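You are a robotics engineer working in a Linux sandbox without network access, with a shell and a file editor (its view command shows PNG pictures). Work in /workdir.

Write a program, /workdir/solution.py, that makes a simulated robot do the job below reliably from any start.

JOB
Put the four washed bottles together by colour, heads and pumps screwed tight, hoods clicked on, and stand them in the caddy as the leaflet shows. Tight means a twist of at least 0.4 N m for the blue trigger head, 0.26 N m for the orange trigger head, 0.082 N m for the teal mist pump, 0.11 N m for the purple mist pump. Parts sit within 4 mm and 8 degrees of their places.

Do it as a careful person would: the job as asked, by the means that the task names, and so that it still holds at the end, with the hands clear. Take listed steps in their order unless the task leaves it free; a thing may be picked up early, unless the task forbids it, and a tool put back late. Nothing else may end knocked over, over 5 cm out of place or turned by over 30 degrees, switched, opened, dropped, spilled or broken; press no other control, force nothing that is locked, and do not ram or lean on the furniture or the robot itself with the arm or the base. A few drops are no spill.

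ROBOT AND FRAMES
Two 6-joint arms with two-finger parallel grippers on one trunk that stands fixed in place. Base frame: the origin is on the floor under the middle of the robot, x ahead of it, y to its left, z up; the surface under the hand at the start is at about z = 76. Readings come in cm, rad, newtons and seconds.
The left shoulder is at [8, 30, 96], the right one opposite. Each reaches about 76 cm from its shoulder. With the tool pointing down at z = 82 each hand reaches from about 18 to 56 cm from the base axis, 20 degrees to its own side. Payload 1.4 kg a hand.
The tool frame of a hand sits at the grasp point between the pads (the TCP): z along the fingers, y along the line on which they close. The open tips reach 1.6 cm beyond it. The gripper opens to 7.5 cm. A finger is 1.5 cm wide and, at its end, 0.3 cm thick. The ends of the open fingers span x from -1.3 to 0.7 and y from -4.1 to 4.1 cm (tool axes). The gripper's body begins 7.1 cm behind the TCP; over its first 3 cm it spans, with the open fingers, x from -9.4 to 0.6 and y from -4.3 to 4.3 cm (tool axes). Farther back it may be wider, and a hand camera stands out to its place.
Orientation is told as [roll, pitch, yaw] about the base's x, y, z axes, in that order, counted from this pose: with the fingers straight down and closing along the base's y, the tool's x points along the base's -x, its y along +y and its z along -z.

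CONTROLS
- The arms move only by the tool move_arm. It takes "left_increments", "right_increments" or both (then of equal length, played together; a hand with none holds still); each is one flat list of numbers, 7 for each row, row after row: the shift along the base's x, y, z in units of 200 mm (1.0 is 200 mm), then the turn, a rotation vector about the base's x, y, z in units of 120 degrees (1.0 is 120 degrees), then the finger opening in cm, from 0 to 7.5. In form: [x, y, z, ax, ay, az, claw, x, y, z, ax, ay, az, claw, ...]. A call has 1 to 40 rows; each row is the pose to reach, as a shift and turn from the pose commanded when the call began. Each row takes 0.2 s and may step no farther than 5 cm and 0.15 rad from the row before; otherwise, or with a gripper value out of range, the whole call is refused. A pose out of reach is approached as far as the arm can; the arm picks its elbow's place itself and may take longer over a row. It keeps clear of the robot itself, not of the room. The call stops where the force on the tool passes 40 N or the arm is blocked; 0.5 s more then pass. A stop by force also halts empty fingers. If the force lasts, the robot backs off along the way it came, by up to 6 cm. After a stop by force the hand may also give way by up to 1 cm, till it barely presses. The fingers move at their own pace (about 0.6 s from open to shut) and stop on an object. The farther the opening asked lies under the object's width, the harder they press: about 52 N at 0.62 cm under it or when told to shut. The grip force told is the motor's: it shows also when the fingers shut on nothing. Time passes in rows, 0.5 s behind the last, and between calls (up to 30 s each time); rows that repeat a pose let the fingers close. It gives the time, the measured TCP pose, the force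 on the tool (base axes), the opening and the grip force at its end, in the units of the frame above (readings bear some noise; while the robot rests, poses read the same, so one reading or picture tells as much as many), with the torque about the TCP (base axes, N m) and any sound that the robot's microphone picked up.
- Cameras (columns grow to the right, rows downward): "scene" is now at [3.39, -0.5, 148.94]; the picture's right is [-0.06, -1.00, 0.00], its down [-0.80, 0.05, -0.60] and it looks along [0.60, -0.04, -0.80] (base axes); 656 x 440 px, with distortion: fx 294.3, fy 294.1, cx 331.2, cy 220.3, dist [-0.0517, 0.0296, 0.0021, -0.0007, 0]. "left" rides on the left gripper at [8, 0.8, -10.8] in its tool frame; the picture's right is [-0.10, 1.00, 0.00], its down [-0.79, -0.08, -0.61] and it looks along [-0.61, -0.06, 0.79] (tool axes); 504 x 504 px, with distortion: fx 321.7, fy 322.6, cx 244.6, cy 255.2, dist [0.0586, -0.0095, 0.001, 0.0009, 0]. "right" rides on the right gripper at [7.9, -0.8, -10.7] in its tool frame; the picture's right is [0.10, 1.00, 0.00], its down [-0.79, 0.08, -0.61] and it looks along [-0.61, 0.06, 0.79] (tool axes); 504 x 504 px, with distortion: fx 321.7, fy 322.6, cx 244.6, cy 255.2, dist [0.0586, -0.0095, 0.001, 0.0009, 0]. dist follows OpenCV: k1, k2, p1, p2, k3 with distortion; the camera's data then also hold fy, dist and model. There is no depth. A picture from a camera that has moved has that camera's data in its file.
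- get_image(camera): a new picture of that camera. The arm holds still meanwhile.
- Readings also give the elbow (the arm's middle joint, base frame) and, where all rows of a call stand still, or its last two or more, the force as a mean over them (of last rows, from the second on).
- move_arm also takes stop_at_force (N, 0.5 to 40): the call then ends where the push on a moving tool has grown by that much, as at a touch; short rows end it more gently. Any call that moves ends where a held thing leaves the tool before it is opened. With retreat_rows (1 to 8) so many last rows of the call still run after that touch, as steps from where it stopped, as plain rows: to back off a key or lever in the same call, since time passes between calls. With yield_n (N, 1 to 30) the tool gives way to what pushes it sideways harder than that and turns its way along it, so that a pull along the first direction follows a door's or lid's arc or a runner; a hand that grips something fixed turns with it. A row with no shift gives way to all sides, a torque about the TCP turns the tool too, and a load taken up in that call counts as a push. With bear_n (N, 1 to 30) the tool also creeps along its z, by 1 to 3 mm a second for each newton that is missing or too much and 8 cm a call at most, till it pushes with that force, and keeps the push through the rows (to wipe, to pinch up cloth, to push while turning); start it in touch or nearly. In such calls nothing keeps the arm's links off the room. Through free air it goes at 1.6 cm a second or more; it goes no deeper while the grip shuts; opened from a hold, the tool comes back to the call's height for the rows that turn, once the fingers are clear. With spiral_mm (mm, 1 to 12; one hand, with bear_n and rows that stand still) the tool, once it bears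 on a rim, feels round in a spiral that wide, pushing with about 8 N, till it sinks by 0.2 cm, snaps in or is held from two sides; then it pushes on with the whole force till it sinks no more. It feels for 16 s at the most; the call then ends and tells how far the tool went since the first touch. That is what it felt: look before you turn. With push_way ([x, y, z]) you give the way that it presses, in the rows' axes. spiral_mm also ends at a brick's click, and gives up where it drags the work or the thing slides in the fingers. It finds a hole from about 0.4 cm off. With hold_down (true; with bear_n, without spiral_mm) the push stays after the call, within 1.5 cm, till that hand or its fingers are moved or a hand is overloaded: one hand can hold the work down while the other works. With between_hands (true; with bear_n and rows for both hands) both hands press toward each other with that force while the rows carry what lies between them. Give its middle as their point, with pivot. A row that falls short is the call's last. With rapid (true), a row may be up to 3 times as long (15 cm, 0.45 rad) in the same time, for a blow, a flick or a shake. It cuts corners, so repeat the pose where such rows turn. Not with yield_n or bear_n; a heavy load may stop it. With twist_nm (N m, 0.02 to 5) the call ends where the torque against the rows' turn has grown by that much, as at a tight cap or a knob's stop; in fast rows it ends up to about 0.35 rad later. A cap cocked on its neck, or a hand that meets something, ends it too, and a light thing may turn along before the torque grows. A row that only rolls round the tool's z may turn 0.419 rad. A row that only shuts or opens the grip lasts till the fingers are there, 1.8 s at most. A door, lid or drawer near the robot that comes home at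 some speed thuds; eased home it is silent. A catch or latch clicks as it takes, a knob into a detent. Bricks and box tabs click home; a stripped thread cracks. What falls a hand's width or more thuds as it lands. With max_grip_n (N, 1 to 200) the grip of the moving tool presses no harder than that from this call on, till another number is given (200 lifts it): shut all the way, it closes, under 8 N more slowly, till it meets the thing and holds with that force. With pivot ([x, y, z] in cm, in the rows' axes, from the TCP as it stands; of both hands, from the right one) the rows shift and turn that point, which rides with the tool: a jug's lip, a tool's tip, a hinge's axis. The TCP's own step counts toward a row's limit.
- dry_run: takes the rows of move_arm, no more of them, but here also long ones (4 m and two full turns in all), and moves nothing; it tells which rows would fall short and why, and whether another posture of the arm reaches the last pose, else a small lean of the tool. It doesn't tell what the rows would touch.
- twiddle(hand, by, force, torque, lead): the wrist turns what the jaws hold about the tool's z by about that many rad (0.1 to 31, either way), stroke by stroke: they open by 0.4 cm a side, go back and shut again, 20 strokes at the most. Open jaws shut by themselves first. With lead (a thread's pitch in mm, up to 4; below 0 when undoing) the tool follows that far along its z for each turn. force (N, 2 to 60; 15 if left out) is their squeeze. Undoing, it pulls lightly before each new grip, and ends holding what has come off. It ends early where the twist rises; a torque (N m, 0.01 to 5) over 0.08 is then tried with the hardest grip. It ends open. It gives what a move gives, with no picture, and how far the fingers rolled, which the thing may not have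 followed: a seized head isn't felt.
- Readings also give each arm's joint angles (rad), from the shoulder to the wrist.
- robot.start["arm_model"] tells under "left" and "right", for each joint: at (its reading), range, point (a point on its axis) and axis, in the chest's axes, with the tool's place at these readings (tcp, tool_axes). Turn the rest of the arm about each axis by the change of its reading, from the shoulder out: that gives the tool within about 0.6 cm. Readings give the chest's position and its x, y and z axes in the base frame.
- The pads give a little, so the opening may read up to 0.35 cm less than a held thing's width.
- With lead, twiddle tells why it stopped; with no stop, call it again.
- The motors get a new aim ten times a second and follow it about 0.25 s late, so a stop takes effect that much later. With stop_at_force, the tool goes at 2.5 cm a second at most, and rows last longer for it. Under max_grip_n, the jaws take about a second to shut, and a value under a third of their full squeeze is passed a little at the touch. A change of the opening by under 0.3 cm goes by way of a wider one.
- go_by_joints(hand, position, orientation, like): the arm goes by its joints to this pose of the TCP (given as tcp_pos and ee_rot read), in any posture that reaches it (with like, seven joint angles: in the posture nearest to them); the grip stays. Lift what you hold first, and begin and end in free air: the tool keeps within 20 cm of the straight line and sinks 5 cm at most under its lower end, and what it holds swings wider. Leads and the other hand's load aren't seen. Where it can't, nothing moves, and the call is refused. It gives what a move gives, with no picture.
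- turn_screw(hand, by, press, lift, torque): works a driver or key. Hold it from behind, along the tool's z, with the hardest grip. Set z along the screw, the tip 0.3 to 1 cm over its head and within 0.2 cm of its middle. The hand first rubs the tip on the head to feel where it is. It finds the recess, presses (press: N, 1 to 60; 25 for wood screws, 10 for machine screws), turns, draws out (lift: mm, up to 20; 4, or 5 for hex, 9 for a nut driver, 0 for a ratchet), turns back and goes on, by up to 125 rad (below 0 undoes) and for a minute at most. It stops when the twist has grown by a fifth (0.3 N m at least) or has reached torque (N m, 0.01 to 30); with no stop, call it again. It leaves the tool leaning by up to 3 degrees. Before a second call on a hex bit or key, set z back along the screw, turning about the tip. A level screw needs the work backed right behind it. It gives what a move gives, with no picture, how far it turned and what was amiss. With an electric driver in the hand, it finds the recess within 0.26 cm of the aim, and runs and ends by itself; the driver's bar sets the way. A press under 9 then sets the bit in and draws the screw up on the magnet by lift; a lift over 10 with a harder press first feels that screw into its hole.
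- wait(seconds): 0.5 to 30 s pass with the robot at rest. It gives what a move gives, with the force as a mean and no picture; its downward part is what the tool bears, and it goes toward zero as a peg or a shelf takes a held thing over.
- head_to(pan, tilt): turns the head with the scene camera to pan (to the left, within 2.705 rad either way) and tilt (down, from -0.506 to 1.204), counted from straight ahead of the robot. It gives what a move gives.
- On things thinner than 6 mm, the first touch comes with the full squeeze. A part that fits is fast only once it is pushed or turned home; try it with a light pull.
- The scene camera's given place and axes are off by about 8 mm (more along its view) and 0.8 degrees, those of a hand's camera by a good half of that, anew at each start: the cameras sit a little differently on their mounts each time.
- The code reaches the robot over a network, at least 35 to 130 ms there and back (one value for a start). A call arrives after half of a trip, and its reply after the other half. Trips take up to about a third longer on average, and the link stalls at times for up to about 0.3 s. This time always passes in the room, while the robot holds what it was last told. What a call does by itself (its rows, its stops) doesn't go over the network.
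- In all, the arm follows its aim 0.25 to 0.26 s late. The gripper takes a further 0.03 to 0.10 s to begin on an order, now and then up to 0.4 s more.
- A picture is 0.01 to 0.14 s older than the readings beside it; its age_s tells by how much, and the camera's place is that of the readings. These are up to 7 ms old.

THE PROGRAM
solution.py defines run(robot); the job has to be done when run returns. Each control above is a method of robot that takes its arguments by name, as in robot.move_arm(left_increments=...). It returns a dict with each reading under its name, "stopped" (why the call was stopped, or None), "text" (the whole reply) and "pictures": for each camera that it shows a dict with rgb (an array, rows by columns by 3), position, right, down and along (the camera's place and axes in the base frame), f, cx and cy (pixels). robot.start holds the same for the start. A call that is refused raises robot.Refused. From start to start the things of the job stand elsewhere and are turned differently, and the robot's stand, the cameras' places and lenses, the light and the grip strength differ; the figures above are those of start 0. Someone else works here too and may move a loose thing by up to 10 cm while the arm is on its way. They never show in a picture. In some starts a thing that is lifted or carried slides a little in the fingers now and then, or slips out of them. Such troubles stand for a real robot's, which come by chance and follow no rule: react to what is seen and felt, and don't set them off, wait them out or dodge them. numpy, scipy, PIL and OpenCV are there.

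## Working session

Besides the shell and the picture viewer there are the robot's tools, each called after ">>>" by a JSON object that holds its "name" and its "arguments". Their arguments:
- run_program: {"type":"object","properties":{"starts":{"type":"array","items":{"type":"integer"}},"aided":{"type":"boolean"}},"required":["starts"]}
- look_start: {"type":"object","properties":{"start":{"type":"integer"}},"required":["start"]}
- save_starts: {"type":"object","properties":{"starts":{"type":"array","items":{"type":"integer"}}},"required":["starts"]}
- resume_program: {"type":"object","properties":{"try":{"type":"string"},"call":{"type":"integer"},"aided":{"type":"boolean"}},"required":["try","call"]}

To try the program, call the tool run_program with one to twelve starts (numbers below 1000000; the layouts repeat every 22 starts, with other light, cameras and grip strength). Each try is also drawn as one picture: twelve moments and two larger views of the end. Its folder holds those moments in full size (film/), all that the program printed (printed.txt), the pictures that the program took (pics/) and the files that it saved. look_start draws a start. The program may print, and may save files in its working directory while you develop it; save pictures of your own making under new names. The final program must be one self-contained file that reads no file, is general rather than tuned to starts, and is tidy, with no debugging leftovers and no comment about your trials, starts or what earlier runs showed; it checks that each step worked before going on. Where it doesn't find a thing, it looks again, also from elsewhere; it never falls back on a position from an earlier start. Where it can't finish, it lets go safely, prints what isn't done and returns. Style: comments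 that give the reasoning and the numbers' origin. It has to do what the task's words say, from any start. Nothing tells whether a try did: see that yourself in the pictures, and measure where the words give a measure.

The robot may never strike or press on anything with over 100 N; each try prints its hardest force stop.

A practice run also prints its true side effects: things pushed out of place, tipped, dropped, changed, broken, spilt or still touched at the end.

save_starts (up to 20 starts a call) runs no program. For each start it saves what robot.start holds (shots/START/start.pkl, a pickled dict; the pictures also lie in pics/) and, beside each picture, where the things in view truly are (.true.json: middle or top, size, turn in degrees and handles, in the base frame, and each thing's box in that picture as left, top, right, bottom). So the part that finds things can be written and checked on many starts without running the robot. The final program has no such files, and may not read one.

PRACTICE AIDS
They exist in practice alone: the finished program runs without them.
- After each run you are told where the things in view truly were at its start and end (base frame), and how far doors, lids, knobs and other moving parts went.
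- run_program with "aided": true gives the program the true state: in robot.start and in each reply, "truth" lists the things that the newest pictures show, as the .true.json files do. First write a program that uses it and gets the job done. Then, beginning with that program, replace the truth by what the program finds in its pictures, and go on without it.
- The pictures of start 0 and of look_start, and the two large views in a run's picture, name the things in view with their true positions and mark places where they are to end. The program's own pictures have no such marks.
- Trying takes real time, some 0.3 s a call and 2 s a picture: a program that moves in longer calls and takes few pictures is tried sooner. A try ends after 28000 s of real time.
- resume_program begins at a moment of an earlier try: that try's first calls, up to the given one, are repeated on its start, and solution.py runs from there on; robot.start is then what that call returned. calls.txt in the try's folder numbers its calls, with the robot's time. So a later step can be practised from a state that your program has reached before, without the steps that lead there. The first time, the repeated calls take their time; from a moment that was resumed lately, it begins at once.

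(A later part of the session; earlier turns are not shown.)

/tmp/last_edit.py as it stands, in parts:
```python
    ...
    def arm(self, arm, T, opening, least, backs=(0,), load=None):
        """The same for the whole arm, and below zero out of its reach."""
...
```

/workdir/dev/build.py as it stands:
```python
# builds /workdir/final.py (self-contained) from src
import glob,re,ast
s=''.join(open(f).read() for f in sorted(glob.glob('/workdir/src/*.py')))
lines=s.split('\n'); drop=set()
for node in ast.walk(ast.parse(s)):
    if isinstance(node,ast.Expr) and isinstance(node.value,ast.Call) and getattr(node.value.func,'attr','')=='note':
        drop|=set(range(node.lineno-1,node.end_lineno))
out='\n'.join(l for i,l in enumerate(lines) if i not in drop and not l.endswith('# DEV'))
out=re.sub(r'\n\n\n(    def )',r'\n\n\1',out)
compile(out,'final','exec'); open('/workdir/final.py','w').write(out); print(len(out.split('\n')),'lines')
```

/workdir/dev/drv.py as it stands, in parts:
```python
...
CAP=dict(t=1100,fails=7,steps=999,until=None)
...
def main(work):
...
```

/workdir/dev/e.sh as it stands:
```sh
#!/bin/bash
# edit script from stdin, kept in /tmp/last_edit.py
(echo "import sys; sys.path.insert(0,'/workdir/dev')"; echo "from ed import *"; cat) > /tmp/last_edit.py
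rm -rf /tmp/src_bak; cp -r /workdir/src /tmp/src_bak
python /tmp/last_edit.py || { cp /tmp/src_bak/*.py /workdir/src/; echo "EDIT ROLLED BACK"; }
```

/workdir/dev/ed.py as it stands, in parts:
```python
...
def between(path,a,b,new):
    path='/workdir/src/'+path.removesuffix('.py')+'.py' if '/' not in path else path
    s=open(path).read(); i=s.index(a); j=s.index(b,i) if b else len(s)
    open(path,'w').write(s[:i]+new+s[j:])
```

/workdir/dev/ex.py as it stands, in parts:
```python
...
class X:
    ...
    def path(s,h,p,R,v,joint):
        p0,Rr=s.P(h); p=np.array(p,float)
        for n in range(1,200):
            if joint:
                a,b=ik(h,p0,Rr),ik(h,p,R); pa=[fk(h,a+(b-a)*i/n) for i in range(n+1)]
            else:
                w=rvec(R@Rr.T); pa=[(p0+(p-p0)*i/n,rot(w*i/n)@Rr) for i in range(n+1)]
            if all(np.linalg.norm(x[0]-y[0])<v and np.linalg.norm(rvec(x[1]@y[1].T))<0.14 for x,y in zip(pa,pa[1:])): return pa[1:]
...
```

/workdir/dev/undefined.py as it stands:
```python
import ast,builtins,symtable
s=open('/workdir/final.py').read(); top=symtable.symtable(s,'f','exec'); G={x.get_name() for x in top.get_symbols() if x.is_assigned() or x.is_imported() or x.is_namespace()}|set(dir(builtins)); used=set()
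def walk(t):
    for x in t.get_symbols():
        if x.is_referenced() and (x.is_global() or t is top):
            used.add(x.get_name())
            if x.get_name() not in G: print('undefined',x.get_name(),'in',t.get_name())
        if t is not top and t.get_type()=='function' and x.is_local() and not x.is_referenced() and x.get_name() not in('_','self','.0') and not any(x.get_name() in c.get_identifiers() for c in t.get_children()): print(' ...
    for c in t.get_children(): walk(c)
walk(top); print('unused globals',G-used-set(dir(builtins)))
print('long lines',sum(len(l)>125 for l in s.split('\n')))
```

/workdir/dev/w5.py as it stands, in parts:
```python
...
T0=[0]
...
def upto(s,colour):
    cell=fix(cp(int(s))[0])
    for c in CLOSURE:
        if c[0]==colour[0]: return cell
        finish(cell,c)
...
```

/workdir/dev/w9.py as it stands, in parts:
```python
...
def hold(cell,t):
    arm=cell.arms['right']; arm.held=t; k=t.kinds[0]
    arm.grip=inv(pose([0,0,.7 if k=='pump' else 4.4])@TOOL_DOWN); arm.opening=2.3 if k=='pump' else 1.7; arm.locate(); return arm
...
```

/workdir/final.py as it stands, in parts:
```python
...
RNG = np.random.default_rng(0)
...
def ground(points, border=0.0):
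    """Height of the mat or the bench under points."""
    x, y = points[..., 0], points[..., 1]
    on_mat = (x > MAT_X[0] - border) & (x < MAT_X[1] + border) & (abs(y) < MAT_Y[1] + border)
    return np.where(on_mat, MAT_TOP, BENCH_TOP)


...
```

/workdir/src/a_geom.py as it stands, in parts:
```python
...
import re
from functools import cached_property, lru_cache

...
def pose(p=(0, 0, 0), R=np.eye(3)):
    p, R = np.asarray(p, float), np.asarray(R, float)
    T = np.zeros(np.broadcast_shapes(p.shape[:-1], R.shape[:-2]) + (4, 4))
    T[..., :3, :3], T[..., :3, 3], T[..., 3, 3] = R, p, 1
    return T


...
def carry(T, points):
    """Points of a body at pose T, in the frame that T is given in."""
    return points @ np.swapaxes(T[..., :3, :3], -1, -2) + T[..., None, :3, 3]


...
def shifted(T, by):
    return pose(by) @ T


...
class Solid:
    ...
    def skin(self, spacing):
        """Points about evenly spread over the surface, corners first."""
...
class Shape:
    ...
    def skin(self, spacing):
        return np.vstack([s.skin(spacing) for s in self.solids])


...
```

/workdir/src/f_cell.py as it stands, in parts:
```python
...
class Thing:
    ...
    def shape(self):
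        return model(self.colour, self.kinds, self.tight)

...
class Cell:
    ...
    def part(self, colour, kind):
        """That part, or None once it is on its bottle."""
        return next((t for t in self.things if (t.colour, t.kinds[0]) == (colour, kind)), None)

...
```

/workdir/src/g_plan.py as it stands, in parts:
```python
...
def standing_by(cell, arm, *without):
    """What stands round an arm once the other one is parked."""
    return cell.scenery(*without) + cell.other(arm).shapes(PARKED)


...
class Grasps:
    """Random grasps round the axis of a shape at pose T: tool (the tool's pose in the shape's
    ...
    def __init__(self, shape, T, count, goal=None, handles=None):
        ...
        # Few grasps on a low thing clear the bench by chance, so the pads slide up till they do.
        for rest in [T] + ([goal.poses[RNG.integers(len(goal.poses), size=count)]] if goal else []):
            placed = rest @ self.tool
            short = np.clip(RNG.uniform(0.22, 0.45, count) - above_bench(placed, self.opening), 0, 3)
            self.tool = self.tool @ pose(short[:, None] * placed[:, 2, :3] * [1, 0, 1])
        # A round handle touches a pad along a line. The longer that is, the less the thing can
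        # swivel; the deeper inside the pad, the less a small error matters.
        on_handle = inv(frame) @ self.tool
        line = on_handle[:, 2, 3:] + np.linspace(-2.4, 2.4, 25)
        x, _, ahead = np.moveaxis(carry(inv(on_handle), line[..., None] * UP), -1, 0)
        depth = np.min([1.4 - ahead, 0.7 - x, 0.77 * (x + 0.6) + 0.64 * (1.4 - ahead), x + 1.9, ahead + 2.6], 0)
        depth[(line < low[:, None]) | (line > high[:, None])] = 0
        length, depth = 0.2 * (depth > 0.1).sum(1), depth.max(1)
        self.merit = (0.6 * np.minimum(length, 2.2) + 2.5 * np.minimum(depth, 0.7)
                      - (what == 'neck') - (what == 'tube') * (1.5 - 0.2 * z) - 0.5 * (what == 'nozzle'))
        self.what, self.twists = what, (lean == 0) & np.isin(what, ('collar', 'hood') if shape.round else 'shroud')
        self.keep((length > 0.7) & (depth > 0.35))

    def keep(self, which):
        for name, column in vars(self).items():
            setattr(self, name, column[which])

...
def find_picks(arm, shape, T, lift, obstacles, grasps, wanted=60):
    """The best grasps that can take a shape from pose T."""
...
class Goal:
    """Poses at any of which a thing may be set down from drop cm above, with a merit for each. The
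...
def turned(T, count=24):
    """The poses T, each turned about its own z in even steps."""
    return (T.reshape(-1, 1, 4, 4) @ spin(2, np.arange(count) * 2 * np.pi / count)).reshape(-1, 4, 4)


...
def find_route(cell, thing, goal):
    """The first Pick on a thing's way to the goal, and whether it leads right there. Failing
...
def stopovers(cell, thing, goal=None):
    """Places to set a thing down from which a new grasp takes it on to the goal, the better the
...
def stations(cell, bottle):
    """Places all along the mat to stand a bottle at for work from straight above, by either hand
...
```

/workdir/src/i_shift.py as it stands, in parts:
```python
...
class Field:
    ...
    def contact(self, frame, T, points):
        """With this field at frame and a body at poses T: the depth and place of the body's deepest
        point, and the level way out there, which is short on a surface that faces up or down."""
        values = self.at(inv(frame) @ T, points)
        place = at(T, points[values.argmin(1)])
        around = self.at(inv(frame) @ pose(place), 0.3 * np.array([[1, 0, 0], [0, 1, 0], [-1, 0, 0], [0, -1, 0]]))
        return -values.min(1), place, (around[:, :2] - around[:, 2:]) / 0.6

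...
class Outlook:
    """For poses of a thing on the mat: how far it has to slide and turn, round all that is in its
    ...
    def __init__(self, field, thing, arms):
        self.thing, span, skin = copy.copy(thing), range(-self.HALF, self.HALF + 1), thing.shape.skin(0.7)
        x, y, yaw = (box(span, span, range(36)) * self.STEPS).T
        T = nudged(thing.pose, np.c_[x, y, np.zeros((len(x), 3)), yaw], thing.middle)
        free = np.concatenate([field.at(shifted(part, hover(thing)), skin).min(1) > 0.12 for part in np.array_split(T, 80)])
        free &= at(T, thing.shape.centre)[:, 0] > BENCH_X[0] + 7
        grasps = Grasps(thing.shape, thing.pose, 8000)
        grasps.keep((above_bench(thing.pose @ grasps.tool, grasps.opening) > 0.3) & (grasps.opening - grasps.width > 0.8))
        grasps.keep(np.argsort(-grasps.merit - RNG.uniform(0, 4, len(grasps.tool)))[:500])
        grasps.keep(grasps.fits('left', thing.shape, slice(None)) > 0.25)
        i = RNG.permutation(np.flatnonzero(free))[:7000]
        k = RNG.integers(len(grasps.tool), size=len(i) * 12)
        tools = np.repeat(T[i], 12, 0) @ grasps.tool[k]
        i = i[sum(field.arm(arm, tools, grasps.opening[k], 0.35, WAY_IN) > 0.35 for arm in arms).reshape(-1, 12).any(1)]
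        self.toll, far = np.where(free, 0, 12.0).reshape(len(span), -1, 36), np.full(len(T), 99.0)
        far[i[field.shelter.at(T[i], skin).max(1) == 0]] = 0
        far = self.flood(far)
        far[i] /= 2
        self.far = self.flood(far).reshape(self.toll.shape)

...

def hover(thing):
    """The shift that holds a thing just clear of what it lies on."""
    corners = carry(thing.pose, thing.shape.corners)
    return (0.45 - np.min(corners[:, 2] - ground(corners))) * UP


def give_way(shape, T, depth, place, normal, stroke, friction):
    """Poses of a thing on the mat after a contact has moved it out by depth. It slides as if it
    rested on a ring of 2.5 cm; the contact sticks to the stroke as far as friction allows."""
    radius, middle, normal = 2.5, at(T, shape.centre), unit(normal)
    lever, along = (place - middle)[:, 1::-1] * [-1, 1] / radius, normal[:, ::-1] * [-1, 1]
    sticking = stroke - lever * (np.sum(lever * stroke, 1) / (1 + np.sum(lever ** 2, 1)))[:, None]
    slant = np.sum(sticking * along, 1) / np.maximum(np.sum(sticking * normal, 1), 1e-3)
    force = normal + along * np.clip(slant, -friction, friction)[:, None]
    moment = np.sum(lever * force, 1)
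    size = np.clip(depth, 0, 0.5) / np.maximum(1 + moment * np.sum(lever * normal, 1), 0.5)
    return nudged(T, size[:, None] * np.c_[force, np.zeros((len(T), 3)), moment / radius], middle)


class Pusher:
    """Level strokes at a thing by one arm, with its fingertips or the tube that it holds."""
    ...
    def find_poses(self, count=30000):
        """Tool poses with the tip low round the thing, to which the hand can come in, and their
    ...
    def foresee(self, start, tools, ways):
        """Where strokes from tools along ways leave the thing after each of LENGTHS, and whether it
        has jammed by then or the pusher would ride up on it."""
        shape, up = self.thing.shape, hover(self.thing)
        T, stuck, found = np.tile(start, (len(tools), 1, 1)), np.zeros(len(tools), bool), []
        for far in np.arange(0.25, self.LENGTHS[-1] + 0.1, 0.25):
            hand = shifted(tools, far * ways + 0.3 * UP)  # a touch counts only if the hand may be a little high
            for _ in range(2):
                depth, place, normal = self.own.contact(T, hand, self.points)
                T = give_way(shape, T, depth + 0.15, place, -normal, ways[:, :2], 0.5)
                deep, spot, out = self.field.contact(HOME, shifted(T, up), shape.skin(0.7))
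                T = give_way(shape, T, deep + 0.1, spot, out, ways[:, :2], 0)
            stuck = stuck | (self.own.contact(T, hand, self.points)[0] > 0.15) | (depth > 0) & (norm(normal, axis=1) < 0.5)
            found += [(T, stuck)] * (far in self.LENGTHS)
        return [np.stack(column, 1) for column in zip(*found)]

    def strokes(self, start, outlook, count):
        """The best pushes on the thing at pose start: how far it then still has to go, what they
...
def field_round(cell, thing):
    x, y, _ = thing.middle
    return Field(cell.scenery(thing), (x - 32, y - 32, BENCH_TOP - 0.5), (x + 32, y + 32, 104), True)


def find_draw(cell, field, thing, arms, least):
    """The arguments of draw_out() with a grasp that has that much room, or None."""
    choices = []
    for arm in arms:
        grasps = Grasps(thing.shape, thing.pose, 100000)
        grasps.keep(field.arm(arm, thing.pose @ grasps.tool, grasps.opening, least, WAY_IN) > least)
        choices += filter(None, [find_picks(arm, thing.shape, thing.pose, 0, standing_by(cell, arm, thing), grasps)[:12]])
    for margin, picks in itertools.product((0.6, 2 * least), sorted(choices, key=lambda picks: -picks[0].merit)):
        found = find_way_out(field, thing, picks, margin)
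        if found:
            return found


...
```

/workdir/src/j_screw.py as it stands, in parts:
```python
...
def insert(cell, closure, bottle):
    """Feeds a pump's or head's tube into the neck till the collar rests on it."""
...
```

View /workdir/v/c.png

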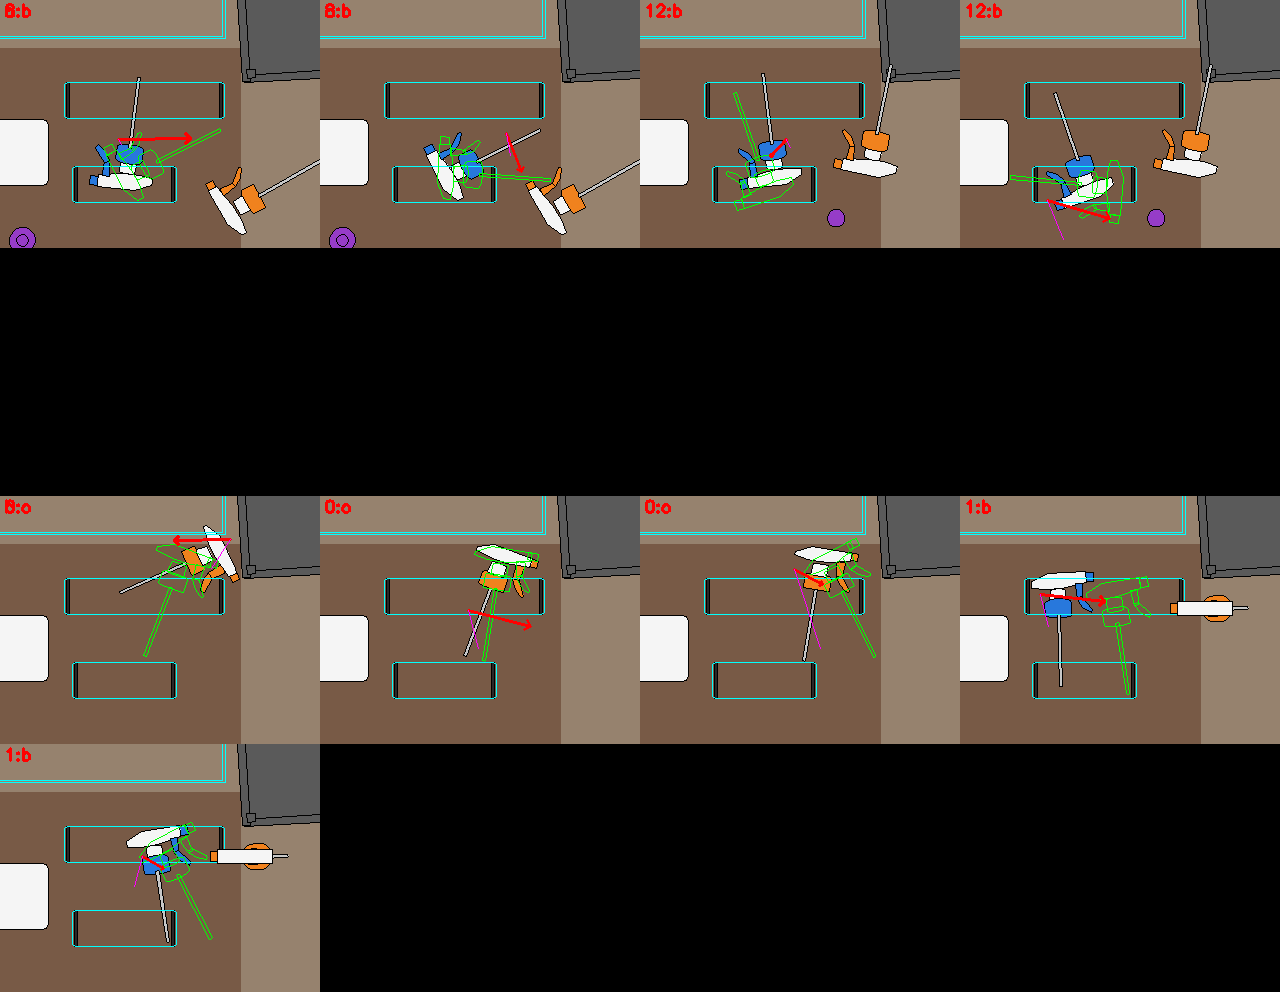

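```bash
cd /workdir; cat /tmp/a.txt | tail -22; dev/e.sh <<'E'
between('i_shift',"def hover(thing):","def give_way(",'''def footprint(thing):
    """Points of a thing along its outline as seen from above, raised just clear of what it lies on."""
    points = carry(thing.pose, thing.shape.skin(0.2))
    points = points[np.argsort(points[:, 2])] + (0.45 - np.min(points[:, 2] - ground(points))) * UP
    cells, lowest = np.unique(points[:, :2] // 0.3 @ [1, 1j], return_index=True)
    return carry(inv(thing.pose), points[lowest[~np.isin(cells + np.c_[[1, -1, 1j, -1j]], cells).all(0)]])


''')
sub('i_shift',"self.HALF + 1), thing.shape.skin(0.7)","self.HALF + 1), footprint(thing)")
sub('i_shift',"field.at(shifted(part, hover(thing)), skin).min(1) > 0.12","field.at(part, skin).min(1) > 0.12")
sub('i_shift',"shape, up = self.thing.shape, hover(self.thing)","shape, skin = self.thing.shape, footprint(self.thing)")
sub('i_shift',"self.field.contact(HOME, shifted(T, up), shape.skin(0.7))","self.field.contact(HOME, T, skin)")
sub('i_shift',"""            stuck = stuck | (self.own.contact(T, hand, self.points)[0] > 0.15) | (depth > 0) & (norm(normal, axis=1) < 0.5)
""","""            stuck = (stuck | (self.own.contact(T, hand, self.points)[0] > 0.15) | (depth > 0) & (norm(normal, axis=1) < 0.5)
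                     | (self.field.at(T, skin).min(1) < least))
""")
sub('i_shift',"""        for far in np.arange(0.25, self.LENGTHS""","""        least = min(self.field.at(start[None], skin).min() - 0.1, -0.03)
        for far in np.arange(0.25, self.LENGTHS""")
E
cd dev; pkill -f w9.py; (OUT=/workdir/v/a.png timeout 570 python w9.py 8:b 12:b 5:b 6:b > /tmp/a.txt 2>&1 &) ; OUT=/workdir/v/b.png timeout 570 python w9.py 0:o 3:o 2:o > /tmp/b.txt 2>&1; while pgrep -f w9.py >/dev/null; do sleep 2; done; cat /tmp/a.txt /tmp/b.txt
```

```text
2:o
      25.5 23.1 1.0
   PUSH right stick tip [  9.7 -31.5  78.2] z [ 0.81  0.17 -0.57] stroke [2.2 5.6] -> [ 11.8 -24.7  77.8] turn-18 49s
      11.4 10.5 1.0
   PUSH right stick tip [ 10.6 -22.3  78.6] z [ 0.8  -0.14 -0.58] stroke [ 0.1 -7. ] -> [ 11.3 -30.1  77.8] turn47 43s
   prod over 3s
2 orange head [ 11.3 -30.1  77.8] [ 0.69  0.65 -0.33]
   DRAW right tube m2.9 op+2.2 z-8.7 | tilt39 az-15 p[  3.5 -37.2  81.6] lw0.40 way [[1.4, -4.7, 7.9, 13]] 3s
3:o
      14.4 13.1 1.0
   PUSH right stick tip [ 12.8 -36.4  77.7] z [ 0.22 -0.32 -0.92] stroke [0.4 7. ] -> [  9.9 -29.   78.3] turn43 33s
      10.4 10.4 1.0
   PUSH right stick tip [ 10.  -26.8  78.6] z [ 0.72 -0.41 -0.56] stroke [-1.9 -2.3] -> [  8.9 -30.4  78.3] turn24 30s
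   prod over 9s
3 orange head [  8.9 -30.4  78.3] [ 0.99  0.17 -0.01]
   DRAW right tube m2.1 op+0.9 z-7.2 | tilt48 az41 p[ -0.7 -32.1  78.6] lw0.58 way [[-3.2, -1.5, 1.3, 17], [-7.8, -4.4, 3.1, 26], [-8.4, -6.4, 3.6, 13]] 7s
5:b
8:b
      11.9 11.7 1.0
   PUSH right stick tip [  3.5 -23.   78.9] z [ 0.33  0.32 -0.89] stroke [-1.1 -8.9] -> [ -2.2 -25.   78.1] turn-55 29s
   prod over 11s
8 blue head [ -2.2 -25.   78.1] [-0.45  0.86 -0.22]
   DRAW right tube m4.0 op+2.2 z-5.4 | tilt45 az26 p[  1.1 -32.   80.2] lw0.84 way [[0.2, -1.0, 5.3, 29], [-0.0, 3.9, 9.2, 75], [0.4, 3.1, 10.5, 75]] 7s
12:b
      12.4 12.1 1.0
   PUSH right stick tip [  2.  -23.5  79.3] z [ 0.15  0.03 -0.99] stroke [-2.9 -0.9] -> [ -3.2 -25.4  78.2] turn1 24s
      8.7 7.8 1.0
   PUSH right stick tip [ -1.8 -22.9  77.4] z [ 0.79  0.22 -0.58] stroke [-3.9  1. ] -> [ -5.2 -23.7  78.2] turn20 26s
   prod over 5s
12 blue head [ -5.2 -23.7  78.2] [-0.86 -0.46 -0.22]
   DRAW right nozzle m4.2 op+0.9 z4.7 | tilt17 az-14 p[ -9.3 -20.9  78.6] lw0.59 way [[-12.3, -2.6, 3.3, 12]] 4s
5:b
      12.7 8.2 1.0
   PUSH right stick tip [  1.5 -19.8  79.1] z [ 0.16 -0.11 -0.98] stroke [-0.6 -9. ] -> [  0.6 -28.4  78.2] turn-36 26s
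   prod over 7s
5 blue head [  0.6 -28.4  78.2] [-0.    0.98 -0.21]
   DRAW right tube m4.7 op+2.2 z-3.2 | tilt54 az41 p[  0.  -34.   79.8] lw0.51 way [[0.0, 3.8, 5.6, 58], [0.2, 0.3, 8.9, 62], [-1.4, 2.2, 10.5, 55]] 10s
6:b
      12.7 12.6 1.0
   PUSH right stick tip [  1.9 -22.   79.2] z [ 0.14  0.3  -0.95] stroke [-2.4 -1.8] -> [ -2.8 -25.2  78.3] turn4 30s
      10.3 10.0 2.0
   PUSH right stick tip [ -4.5 -21.4  77.9] z [ 0.73 -0.31 -0.61] stroke [-3.2 -2.4] -> [ -4.  -25.4  78.3] turn33 31s
   prod over 4s
6 blue head [ -4.  -25.4  78.3] [-0.67 -0.7  -0.27]
   DRAW right nozzle m3.3 op+0.9 z4.7 | tilt33 az-18 p[ -9.  -23.8  78.7] lw0.62 way [[-7.0, 2.3, 2.0, 20], [-12.5, -0.1, 2.1, 20]] 3s
0:o
      15.5 14.2 1.0
   PUSH right stick tip [ 14.5 -35.4  78.3] z [ 0.54  0.6  -0.59] stroke [-0.7  2.9] -> [ 10.6 -32.   78.5] turn21 39s
      12.9 14.1 13.0
   PUSH right stick tip [ 11.  -35.8  78.1] z [ 0.49  0.6  -0.63] stroke [0.2 2. ] -> [ 10.2 -30.7  78.5] turn6 35s
      12.4 12.2 1.0
   PUSH right stick tip [  5.7 -25.8  77.9] z [ 0.47 -0.37 -0.8 ] stroke [-0.4 -5. ] -> [ 10.3 -31.2  78.5] turn28 32s
      11.7 12.1 4.0
   PUSH right stick tip [ 11.1 -36.9  77.4] z [ 0.62  0.39 -0.68] stroke [2.  2.2] -> [ 10.3 -30.3  78.5] turn19 34s
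      9.1 9.4 3.0
   PUSH right stick tip [  9.8 -28.1  78.3] z [ 0.73 -0.26 -0.64] stroke [-1.7 -2.5] -> [  9.6 -31.6  78.5] turn24 48s
      8.7 10.2 15.0
   PUSH right stick tip [  9.9 -34.5  78.8] z [ 0.81 -0.11 -0.58] stroke [0.1 4. ] -> [  9.  -30.   78.5] turn-8 50s
   prod over 8s
0 orange head [  9.  -30.   78.5] [0.91 0.41 0.03]
      8.1 inf 5.0
   FAILED neither a grasp nor a push frees the orange head 43s
3:o
      15.4 13.4 1.0
   PUSH right stick tip [ 13.5 -36.6  77.7] z [ 0.17 -0.27 -0.95] stroke [-1.2  6.9] -> [  9.2 -29.3  78.3] turn45 32s
      10.5 10.3 1.0
   PUSH right stick tip [  7.  -26.8  77.7] z [ 0.57 -0.08 -0.82] stroke [-0.6 -6. ] -> [  9.5 -31.1  78.3] turn45 33s
   prod over 5s
3 orange head [  9.5 -31.1  78.3] [ 0.83  0.56 -0.01]
   DRAW right tube m2.7 op+1.4 z-7.8 | tilt37 az22 p[  0.9 -36.8  78.9] lw0.89 way [[-4.1, -0.6, 3.8, 24], [-7.2, -1.8, 7.1, 20], [-9.4, -3.9, 8.6, 29]] 4s
2:o
      43.0 43.1 1.0
   PUSH right stick tip [ 13.5 -33.1  76.8] z [ 0.19 -0.34 -0.92] stroke [0.5 4. ] -> [ 11.6 -27.5  77.8] turn24 42s
      9.1 9.5 4.0
   PUSH right stick tip [ 13.4 -24.1  77.3] z [ 0.22 -0.03 -0.98] stroke [-0.7 -4.9] -> [  9.8 -29.6  77.8] turn-18 46s
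      7.5 8.5 10.0
   PUSH right stick tip [ 10.5 -28.3  79. ] z [ 0.8  -0.04 -0.6 ] stroke [-2.  -2.2] -> [  8.6 -30.9  77.8] turn11 44s
   prod over 6s
2 orange head [  8.6 -30.9  77.8] [ 0.81  0.48 -0.33]
   DRAW right tube m4.0 op+1.4 z-6.0 | tilt52 az-11 p[  1.5 -34.6  80.9] lw0.36 way [[-0.8, 6.7, 8.1, 108], [1.3, 11.2, 12.4, 121]] 10s
```

```bash
cd /workdir; dev/e.sh <<'E'
between('g_plan',"        line = on_handle[:, 2, 3:]","        depth[(line <","""        line = np.float32(on_handle[:, 2, 3:] + np.linspace(-2.4, 2.4, 25))
        x, ahead = (line * np.float32(row[:, 2:3]) + np.float32(row[:, 3:]) for row in inv(on_handle).swapaxes(0, 1)[[0, 2]])
        depth = reduce(np.minimum, (1.4 - ahead, 0.7 - x, 0.77 * (x + 0.6) + 0.64 * (1.4 - ahead), x + 1.9, ahead + 2.6))
""")
sub('a_geom',"cached_property, lru_cache","cached_property, lru_cache, reduce")
sub('i_shift',"""        grasps = Grasps(thing.shape, thing.pose, 100000)
        grasps.keep(field.arm(arm, thing.pose @ grasps.tool, grasps.opening, least, WAY_IN) > least)
        choices += filter(None, [find_picks(arm, thing.shape, thing.pose, 0, standing_by(cell, arm, thing), grasps)[:12]])
""","""        picks = []
        for _ in range(4):
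            grasps = Grasps(thing.shape, thing.pose, 40000)
            grasps.keep(field.arm(arm, thing.pose @ grasps.tool, grasps.opening, least, WAY_IN) > least)
            picks += find_picks(arm, thing.shape, thing.pose, 0, standing_by(cell, arm, thing), grasps, 20)[:4]
        choices += [sorted(picks, key=lambda p: -p.merit)] * bool(picks)
""")
E
cat > /tmp/m.py <<'E'
import sys; sys.path.insert(0,'/workdir/dev')
from w9 import *
import tracemalloc,resource
def rss(w): print(w,resource.getrusage(resource.RUSAGE_SELF).ru_maxrss//1024,tracemalloc.get_traced_memory()[1]>>20,f'{time.time()-T0[0]:.1f}s',flush=True); tracemalloc.reset_peak(); T0[0]=time.time()
cell=upto(8,'purple'); arm=hold(cell,cell.part('purple','pump')); t=cell.part('blue','head')
tracemalloc.start(); T0[0]=time.time(); rss('start')
f=field_round(cell,t); rss('field')
find_draw(cell,f,t,cell.arms.values(),.25); rss('draw')
o=Outlook(f,t,cell.arms.values()); rss('outlook')
p=Pusher(f,arm,t); rss('pusher')
p.strokes(t.pose,o,900); rss('strokes')
b=cell.part('blue','body'); T,m,s=stations(cell,b); rss('stations')
arm.held=None; h=cell.part('orange','head')
find_route(cell,h,Goal(turned(T@pose(11*UP)),10)); rss('route')
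stopovers(cell,h,Goal(turned(T@pose(11*UP)),10)); rss('stopovers')
E
python /tmp/m.py
```

```text
start 87 0 0.0s
field 123 34 1.2s
draw 189 93 1.0s
outlook 272 158 5.2s
pusher 272 99 19.8s
strokes 272 95 0.7s
stations 272 89 0.2s
route 297 190 2.0s
stopovers 297 174 2.3s
```

```bash
cd /workdir; dev/e.sh <<'E'
sub('i_shift',"for part, back in itertools.product((np.s_[::31], np.s_[::6], np.s_[:]), backs):","for part, back in [*itertools.product((np.s_[::31], np.s_[::6]), backs), (np.s_[:], backs[0])]:")
sub('i_shift',"def find_poses(self, count=30000):","def find_poses(self, count=15000):")
sub('i_shift',"tips = spot + RNG.normal(0, 7, (count, 3))","tips = spot + RNG.normal(0, 6, (count, 3))")
E
python /tmp/m.py; cat > solution.py <<'E'
import sys
sys.path.insert(0,'/workdir/dev')
from drv import *
CAP.update(t=2300,fails=7)
run=main(lib.run)
E
python dev/build.py; python dev/undefined.py | tail
```

```text
start 87 0 0.0s
field 123 34 1.2s
draw 189 93 0.9s
outlook 272 158 3.2s
pusher 272 93 4.4s
strokes 272 84 0.8s
stations 272 90 0.2s
route 295 191 2.2s
stopovers 295 190 2.6s
3051 lines
unused local handles __init__
unused local opening room
unused local width room
unused local name genexpr
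unused local grow in_the_way
unused local count first_guesses
unused local start way_out
unused local what work
unused globals {'run', 'finger'}
long lines 10
```

>>> {"name": "run_program", "arguments": {"starts": [22,23,27,28,30,34], "aided": true}}

```text
start 22: the program ran to its end; ended at 1799 s after 909 calls; force stops 0; side effects: none; picture: runs/026_start22/film.png
truly, at the start (base frame, cm): blue sprayer body middle [42.0, 21.7, 82.4], turned -70.0 degrees; teal mister body middle [34.8, 6.4, 81.0], turned -31.0 degrees; purple mister body middle [41.7, 35.1, 81.0], turned -114.0 degrees; orange sprayer body middle [49.7, 36.5, 82.4], turned 51.0 degrees; blue trigger head middle [55.4, -20.0, 84.7], turned 0.0 degrees; orange trigger head middle [58.9, -29.9, 78.1], turned 24.0 degrees; teal mist pump middle [45.5, -20.0, 82.6], turned -90.0 degrees; purple mist pump middle [45.5, -27.0, 82.6], turned -90.0 degrees; teal spray hood middle [35.6, -13.3, 77.8], turned 3.0 degrees; purple spray hood middle [33.3, -23.3, 77.8], turned 51.0 degrees; left bench drawer middle [49.8, 23.0, 63.3], slid to 0.0 (shut 0.0, open 31.0); right bench drawer middle [49.8, -39.0, 63.3], slid to 0.0 (shut 0.0, open 31.0); brown work mat middle [47.5, 0.0, 81.3], turned -90.0 degrees; bottle caddy middle [49.5, 0.0, 78.4], turned -90.0 degrees; bottle leaflet middle [73.5, -15.0, 89.3], turned -90.0 degrees; sponge middle [70.0, 53.0, 77.6]
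truly, at the end (base frame, cm): blue sprayer body middle [49.4, 10.1, 83.2], turned 34.0 degrees; teal mister body middle [49.6, 2.9, 81.8], turned -128.0 degrees; purple mister body middle [49.7, -2.7, 81.8], turned -153.0 degrees; orange sprayer body middle [49.5, -10.0, 83.2], turned 151.0 degrees; blue trigger head middle [49.4, 10.7, 85.8], turned -89.0 degrees; orange trigger head middle [49.5, -9.4, 85.8], turned -89.0 degrees; teal mist pump middle [49.6, 2.9, 83.3], turned -113.0 degrees; purple mist pump middle [49.7, -2.7, 83.3], turned -103.0 degrees; teal spray hood middle [49.6, 2.9, 87.7], turned -31.0 degrees; purple spray hood middle [49.7, -2.7, 87.7], turned -30.0 degrees; blue gym shorts middle [50.7, 72.9, 79.5], its own corners (two of the hem, then the upper outer ends) [[51.9, 77.2, 76.1], [40.2, 76.5, 76.1], [39.0, 65.6, 76.5], [53.6, 63.1, 76.2]], the middle of its top edge [43.3, 70.3, 76.2], 18% lying open
truly, parts that move: left bench drawer slides from 0 (shut) to 310 (open) mm: 0 at the start, 0 to 0 on the way, 0 at the end; right bench drawer slides from 0 (shut) to 310 (open) mm: 0 at the start, 0 to 0 on the way, 0 at the end; kitchen scale tare button slides from 0 (shut) to 2 (open) mm: -0 at the start, -0 to -0 on the way, -0 at the end
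the orange head is not where it was; trying again
All four bottles stand finished in the caddy.

start 23: the program ran to its end; ended at 1572 s after 736 calls; force stops 2, the hardest at 42 N; side effects: sponge was pushed out of place; sb blue head is still touched; picture: runs/026_start23/film.png
truly, at the start (base frame, cm): blue sprayer body middle [52.9, 12.9, 82.4], turned -35.0 degrees; teal mister body middle [60.9, 7.1, 81.0], turned 124.0 degrees; purple mister body middle [60.3, -1.1, 81.0], turned -74.0 degrees; orange sprayer body middle [37.2, -1.2, 82.4], turned 164.0 degrees; blue trigger head middle [52.1, -35.9, 79.0], turned 92.0 degrees; orange trigger head middle [54.5, -55.5, 82.5], turned -90.0 degrees; teal mist pump middle [45.5, -35.0, 82.6], turned -90.0 degrees; purple mist pump middle [45.5, -42.0, 82.6], turned -90.0 degrees; teal spray hood middle [41.4, -30.8, 77.8], turned 85.0 degrees; purple spray hood middle [34.4, -40.0, 77.8], turned 83.0 degrees; blue gym shorts middle [50.7, 57.9, 79.5], its own corners (two of the hem, then the upper outer ends) [[51.9, 62.2, 76.1], [40.3, 61.5, 76.1], [39.1, 50.6, 76.5], [53.7, 48.1, 76.2]], the middle of its top edge [43.3, 55.3, 76.2], 18% lying open
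truly, at the end (base frame, cm): blue sprayer body middle [60.3, 36.9, 82.4], turned -47.0 degrees; teal mister body middle [51.5, 13.1, 81.8], turned 121.0 degrees; purple mister body middle [50.3, 7.7, 81.8], turned -88.0 degrees; orange sprayer body middle [48.6, 0.3, 83.2], turned 64.0 degrees; blue trigger head middle [40.8, -4.4, 80.2], turned -179.0 degrees; orange trigger head middle [48.8, 0.9, 85.8], turned -102.0 degrees; teal mist pump middle [51.5, 13.1, 83.3], turned -50.0 degrees; purple mist pump middle [50.3, 7.7, 83.3], turned -79.0 degrees; teal spray hood middle [51.5, 13.1, 87.7], turned 109.0 degrees; purple spray hood middle [50.3, 7.7, 87.7], turned 61.0 degrees; brown work mat middle [48.9, 10.7, 81.3], turned -103.0 degrees; bottle caddy middle [50.8, 10.3, 78.4], turned -103.0 degrees; left bench drawer middle [49.8, 8.0, 63.3], slid to 0.0 (shut 0.0, open 31.0); blue gym shorts middle [50.9, 58.8, 79.5], its own corners (two of the hem, then the upper outer ends) [[51.9, 62.2, 76.1], [40.0, 62.0, 76.1], [39.9, 52.4, 76.5], [53.7, 49.0, 76.3]], the middle of its top edge [43.4, 56.9, 76.3], 17% lying open; bottle leaflet middle [73.5, -30.0, 89.3], turned -90.0 degrees
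truly, parts that move: left bench drawer slides from 0 (shut) to 310 (open) mm: 0 at the start, 0 to 0 on the way, 0 at the end; right bench drawer slides from 0 (shut) to 310 (open) mm: 0 at the start, 0 to 0 on the way, 0 at the end; kitchen scale tare button slides from 0 (shut) to 2 (open) mm: -0 at the start, -0 to -0 on the way, -0 at the end
neither a grasp nor a push frees the blue head; trying again
neither a grasp nor a push frees the blue head; trying again
neither a grasp nor a push frees the blue head; trying again
the blue body is not where it was; trying again
the right arm stopped on its way: stopped in row 31 (right hand): the force on the tool passed its limit at 42 N (the readings are from after the stop); the commanded pose is now the measured one; trying again
the right hand met something: stopped in row 9 (right hand): the force on the tool passed its limit at 42 N (the readings are from after the stop); the commanded pose is now the measured one; trying again
the right hand met something: stopped in row 4 (right hand): the force on the tool changed by as much as was asked; the commanded pose now lies on the row's line, as far along as the tool got; trying again
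dev stop: failure cap

start 27: the program ran to its end; ended at 1558 s after 800 calls; force stops 0; side effects: sb teal pump is still touched; picture: runs/026_start27/film.png
truly, at the start (base frame, cm): blue sprayer body middle [35.9, 3.1, 82.4], turned -50.0 degrees; teal mister body middle [45.6, 15.4, 81.0], turned -90.0 degrees; purple mister body middle [47.6, 38.3, 80.4], turned 108.0 degrees; orange sprayer body middle [73.7, 16.8, 78.5], turned 79.0 degrees; blue trigger head middle [53.2, -28.9, 79.0], turned -144.0 degrees; orange trigger head middle [55.4, -37.0, 84.7], turned 0.0 degrees; teal mist pump middle [45.5, -25.0, 82.6], turned -90.0 degrees; purple mist pump middle [45.5, -32.0, 82.6], turned -90.0 degrees; teal spray hood middle [41.1, -17.1, 77.8], turned -73.0 degrees; purple spray hood middle [37.2, -32.6, 77.8], turned 26.0 degrees; blue gym shorts middle [50.7, 67.9, 79.5], its own corners (two of the hem, then the upper outer ends) [[51.9, 72.2, 76.1], [40.3, 71.5, 76.1], [39.1, 60.6, 76.5], [53.7, 58.1, 76.2]], the middle of its top edge [43.3, 65.3, 76.2], 18% lying open
truly, at the end (base frame, cm): blue sprayer body middle [49.5, 5.0, 83.2], turned 49.0 degrees; teal mister body middle [24.9, -54.7, 102.7], turned 81.0 degrees; purple mister body middle [49.5, -7.9, 81.8], turned -176.0 degrees; orange sprayer body middle [49.5, -15.4, 83.2], turned 39.0 degrees; blue trigger head middle [49.5, 5.6, 85.8], turned -90.0 degrees; orange trigger head middle [49.6, -14.7, 85.8], turned -91.0 degrees; teal mist pump middle [25.2, -55.1, 104.5], turned 112.0 degrees; purple mist pump middle [49.5, -7.9, 83.3], turned -12.0 degrees; purple spray hood middle [49.5, -7.9, 87.7], turned 122.0 degrees; brown work mat middle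 [47.5, -5.0, 81.3], turned -90.0 degrees; bottle caddy middle [49.5, -5.0, 78.4], turned -90.0 degrees; right bench drawer middle [49.8, -44.0, 63.3], slid to 0.0 (shut 0.0, open 31.0); bottle leaflet middle [73.5, -20.0, 89.3], turned -90.0 degrees; grey tray middle [71.0, -60.0, 77.1], turned -178.0 degrees
truly, parts that move: left bench drawer slides from 0 (shut) to 310 (open) mm: 0 at the start, 0 to 0 on the way, 0 at the end; right bench drawer slides from 0 (shut) to 310 (open) mm: 0 at the start, 0 to 0 on the way, 0 at the end; kitchen scale tare button slides from 0 (shut) to 2 (open) mm: -0 at the start, -0 to -0 on the way, -0 at the end; soap pump slides from 0 (shut) to 13 (open) mm: -0 at the start, -0 to -0 on the way, -0 at the end
neither a grasp nor a push frees the teal body; trying again
neither a grasp nor a push frees the teal body; trying again
the teal pump is not where it was; trying again
the blue head is not where it was; trying again
the orange body lies otherwise than it seemed; trying again
the teal body is not where it was; trying again
the teal body is not where it was; trying again
dev stop: failure cap

start 28: the program ran to its end; ended at 1562 s after 840 calls; force stops 0; side effects: none; picture: runs/026_start28/film.png
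truly, at the start (base frame, cm): blue sprayer body middle [58.9, 12.7, 82.4], turned -79.0 degrees; teal mister body middle [33.6, 2.7, 81.0], turned 139.0 degrees; purple mister body middle [45.5, 16.3, 81.0], turned 38.0 degrees; orange sprayer body middle [45.5, 26.3, 82.4], turned -165.0 degrees; blue trigger head middle [52.7, -32.9, 79.0], turned -80.0 degrees; orange trigger head middle [52.4, -42.8, 79.0], turned 173.0 degrees; teal mist pump middle [45.5, -30.0, 82.6], turned -90.0 degrees; purple mist pump middle [45.5, -37.0, 82.6], turned -90.0 degrees; teal spray hood middle [39.6, -30.0, 77.8], turned 87.0 degrees; purple spray hood middle [30.4, -34.8, 77.2], turned -90.0 degrees; blue gym shorts middle [50.7, 62.9, 79.5], its own corners (two of the hem, then the upper outer ends) [[51.9, 67.2, 76.1], [40.3, 66.5, 76.1], [39.1, 55.6, 76.5], [53.7, 53.1, 76.2]], the middle of its top edge [43.3, 60.3, 76.2], 18% lying open
truly, at the end (base frame, cm): blue sprayer body middle [49.5, 0.3, 83.2], turned -174.0 degrees; teal mister body middle [49.5, -7.2, 81.8], turned 54.0 degrees; purple mister body middle [49.5, -12.8, 81.8], turned 110.0 degrees; orange sprayer body middle [49.4, -20.1, 83.2], turned -130.0 degrees; blue trigger head middle [49.5, 0.9, 85.8], turned -90.0 degrees; orange trigger head middle [49.4, -19.5, 85.8], turned -90.0 degrees; teal mist pump middle [49.5, -7.2, 83.3], turned 6.0 degrees; purple mist pump middle [49.5, -12.8, 83.3], turned -168.0 degrees; teal spray hood middle [49.5, -7.2, 87.7], turned -90.0 degrees; purple spray hood middle [49.5, -12.8, 87.7], turned 101.0 degrees; blue gym shorts middle [50.7, 62.9, 79.5], its own corners (two of the hem, then the upper outer ends) [[51.9, 67.2, 76.1], [40.3, 66.5,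 76.1], [39.1, 55.6, 76.5], [53.7, 53.1, 76.2]], the middle of its top edge [43.3, 60.3, 76.2], 18% lying open
truly, parts that move: left bench drawer slides from 0 (shut) to 310 (open) mm: 0 at the start, 0 to 0 on the way, 0 at the end; right bench drawer slides from 0 (shut) to 310 (open) mm: 0 at the start, 0 to 0 on the way, 0 at the end
the teal hood lies otherwise than it seemed; trying again
the teal hood does not show in the fingers; trying again
/workdir/dev/lib.py:63: RuntimeWarning: invalid value encountered in arccos
  f=lambda A:f"tilt{np.degrees(np.arccos(-A[2,2])):.0f} az{np.degrees(np.arctan2(A[1,2],A[0,2])):.0f} p{A[:3,3].round(1)} lw{leeway(p.arm.posture(A)):.2f}"
the fingers missed the orange bottle; trying again
All four bottles stand finished in the caddy.

start 30: the program ran to its end; ended at 1301 s after 722 calls; force stops 0; side effects: none; picture: runs/026_start30/film.png
truly, at the start (base frame, cm): blue sprayer body middle [66.3, 25.8, 82.4], turned -81.0 degrees; teal mister body middle [64.8, 5.1, 81.0], turned 147.0 degrees; purple mister body middle [43.6, 7.1, 81.0], turned -132.0 degrees; orange sprayer body middle [49.8, 32.7, 82.4], turned 106.0 degrees; blue trigger head middle [57.0, -28.9, 79.0], turned -97.0 degrees; orange trigger head middle [50.6, -46.7, 77.8], turned -150.0 degrees; teal mist pump middle [50.4, -25.0, 82.7], turned -90.0 degrees; purple mist pump middle [50.5, -32.1, 82.6], turned -90.0 degrees; teal spray hood middle [39.5, -20.4, 77.8], turned -27.0 degrees; purple spray hood middle [38.2, -33.8, 77.8], turned -114.0 degrees; blue gym shorts middle [55.7, 67.9, 79.5], its own corners (two of the hem, then the upper outer ends) [[56.9, 72.2, 76.1], [45.3, 71.5, 76.1], [44.1, 60.6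, 76.5], [58.7, 58.1, 76.2]], the middle of its top edge [48.3, 65.3, 76.2], 18% lying open
truly, at the end (base frame, cm): blue sprayer body middle [54.5, 5.2, 83.2], turned -143.0 degrees; teal mister body middle [54.7, -2.1, 81.8], turned 154.0 degrees; purple mister body middle [54.7, -7.8, 81.8], turned 122.0 degrees; orange sprayer body middle [54.6, -15.2, 83.2], turned 106.0 degrees; blue trigger head middle [54.5, 5.8, 85.8], turned -90.0 degrees; orange trigger head middle [54.6, -14.5, 85.8], turned -90.0 degrees; teal mist pump middle [54.7, -2.1, 83.3], turned -98.0 degrees; purple mist pump middle [54.7, -7.8, 83.3], turned -158.0 degrees; teal spray hood middle [54.7, -2.1, 87.7], turned -46.0 degrees; purple spray hood middle [54.7, -7.8, 87.7], turned 24.0 degrees; blue gym shorts middle [55.7, 67.9, 79.5], its own corners (two of the hem, then the upper outer ends) [[56.9, 72.2, 76.1], [45.3, 71.5, 76.1], [44.1, 60.6, 76.5], [58.7, 58.1, 76.2]], the middle of its top edge [48.3, 65.3, 76.2], 18% lying open
truly, parts that move: left bench drawer slides from 0 (shut) to 310 (open) mm: 0 at the start, 0 to 0 on the way, 0 at the end; right bench drawer slides from 0 (shut) to 310 (open) mm: 0 at the start, 0 to 0 on the way, 0 at the end
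the blue bottle does not go into its hole; trying again
All four bottles stand finished in the caddy.

start 34: the program ran to its end; ended at 1931 s after 1006 calls; force stops 0; side effects: none; picture: runs/026_start34/film.png
truly, at the start (base frame, cm): blue sprayer body middle [40.6, 41.2, 82.4], turned 31.0 degrees; teal mister body middle [50.6, 42.3, 81.0], turned 169.0 degrees; purple mister body middle [73.2, 17.7, 77.6], turned -92.0 degrees; orange sprayer body middle [55.3, 52.2, 78.5], turned -171.0 degrees; blue trigger head middle [57.5, -18.5, 79.0], turned -83.0 degrees; orange trigger head middle [58.8, -32.3, 79.0], turned -101.0 degrees; teal mist pump middle [50.5, -15.0, 82.6], turned -90.0 degrees; purple mist pump middle [50.5, -22.0, 82.6], turned -90.0 degrees; teal spray hood middle [46.8, -14.0, 77.8], turned -94.0 degrees; purple spray hood middle [46.4, -27.5, 77.8], turned 9.0 degrees
truly, at the end (base frame, cm): blue sprayer body middle [54.5, 15.0, 83.2], turned -42.0 degrees; teal mister body middle [54.7, 7.7, 81.8], turned 165.0 degrees; purple mister body middle [54.6, 2.2, 81.8], turned 38.0 degrees; orange sprayer body middle [54.6, -5.1, 83.2], turned 51.0 degrees; blue trigger head middle [54.5, 15.6, 85.8], turned -87.0 degrees; orange trigger head middle [54.6, -4.5, 85.8], turned -90.0 degrees; teal mist pump middle [54.7, 7.7, 83.3], turned 169.0 degrees; purple mist pump middle [54.6, 2.2, 83.3], turned 101.0 degrees; teal spray hood middle [54.7, 7.7, 87.7], turned -126.0 degrees; purple spray hood middle [54.6, 2.2, 87.7], turned 89.0 degrees
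truly, parts that move: left bench drawer slides from 0 (shut) to 310 (open) mm: 0 at the start, 0 to 0 on the way, 0 at the end; right bench drawer slides from 0 (shut) to 310 (open) mm: 0 at the start, 0 to 0 on the way, 0 at the end; kitchen scale tare button slides from 0 (shut) to 2 (open) mm: -0 at the start, -0 to -0 on the way, -0 at the end
the teal hood does not show in the fingers; trying again
the teal hood does not show in the fingers; trying again
neither a grasp nor a push frees the blue head; trying again
the blue head does not show in the fingers; trying again
the blue bottle does not show in the fingers; trying again
the blue bottle is not where it was; trying again
All four bottles stand finished in the caddy.
```

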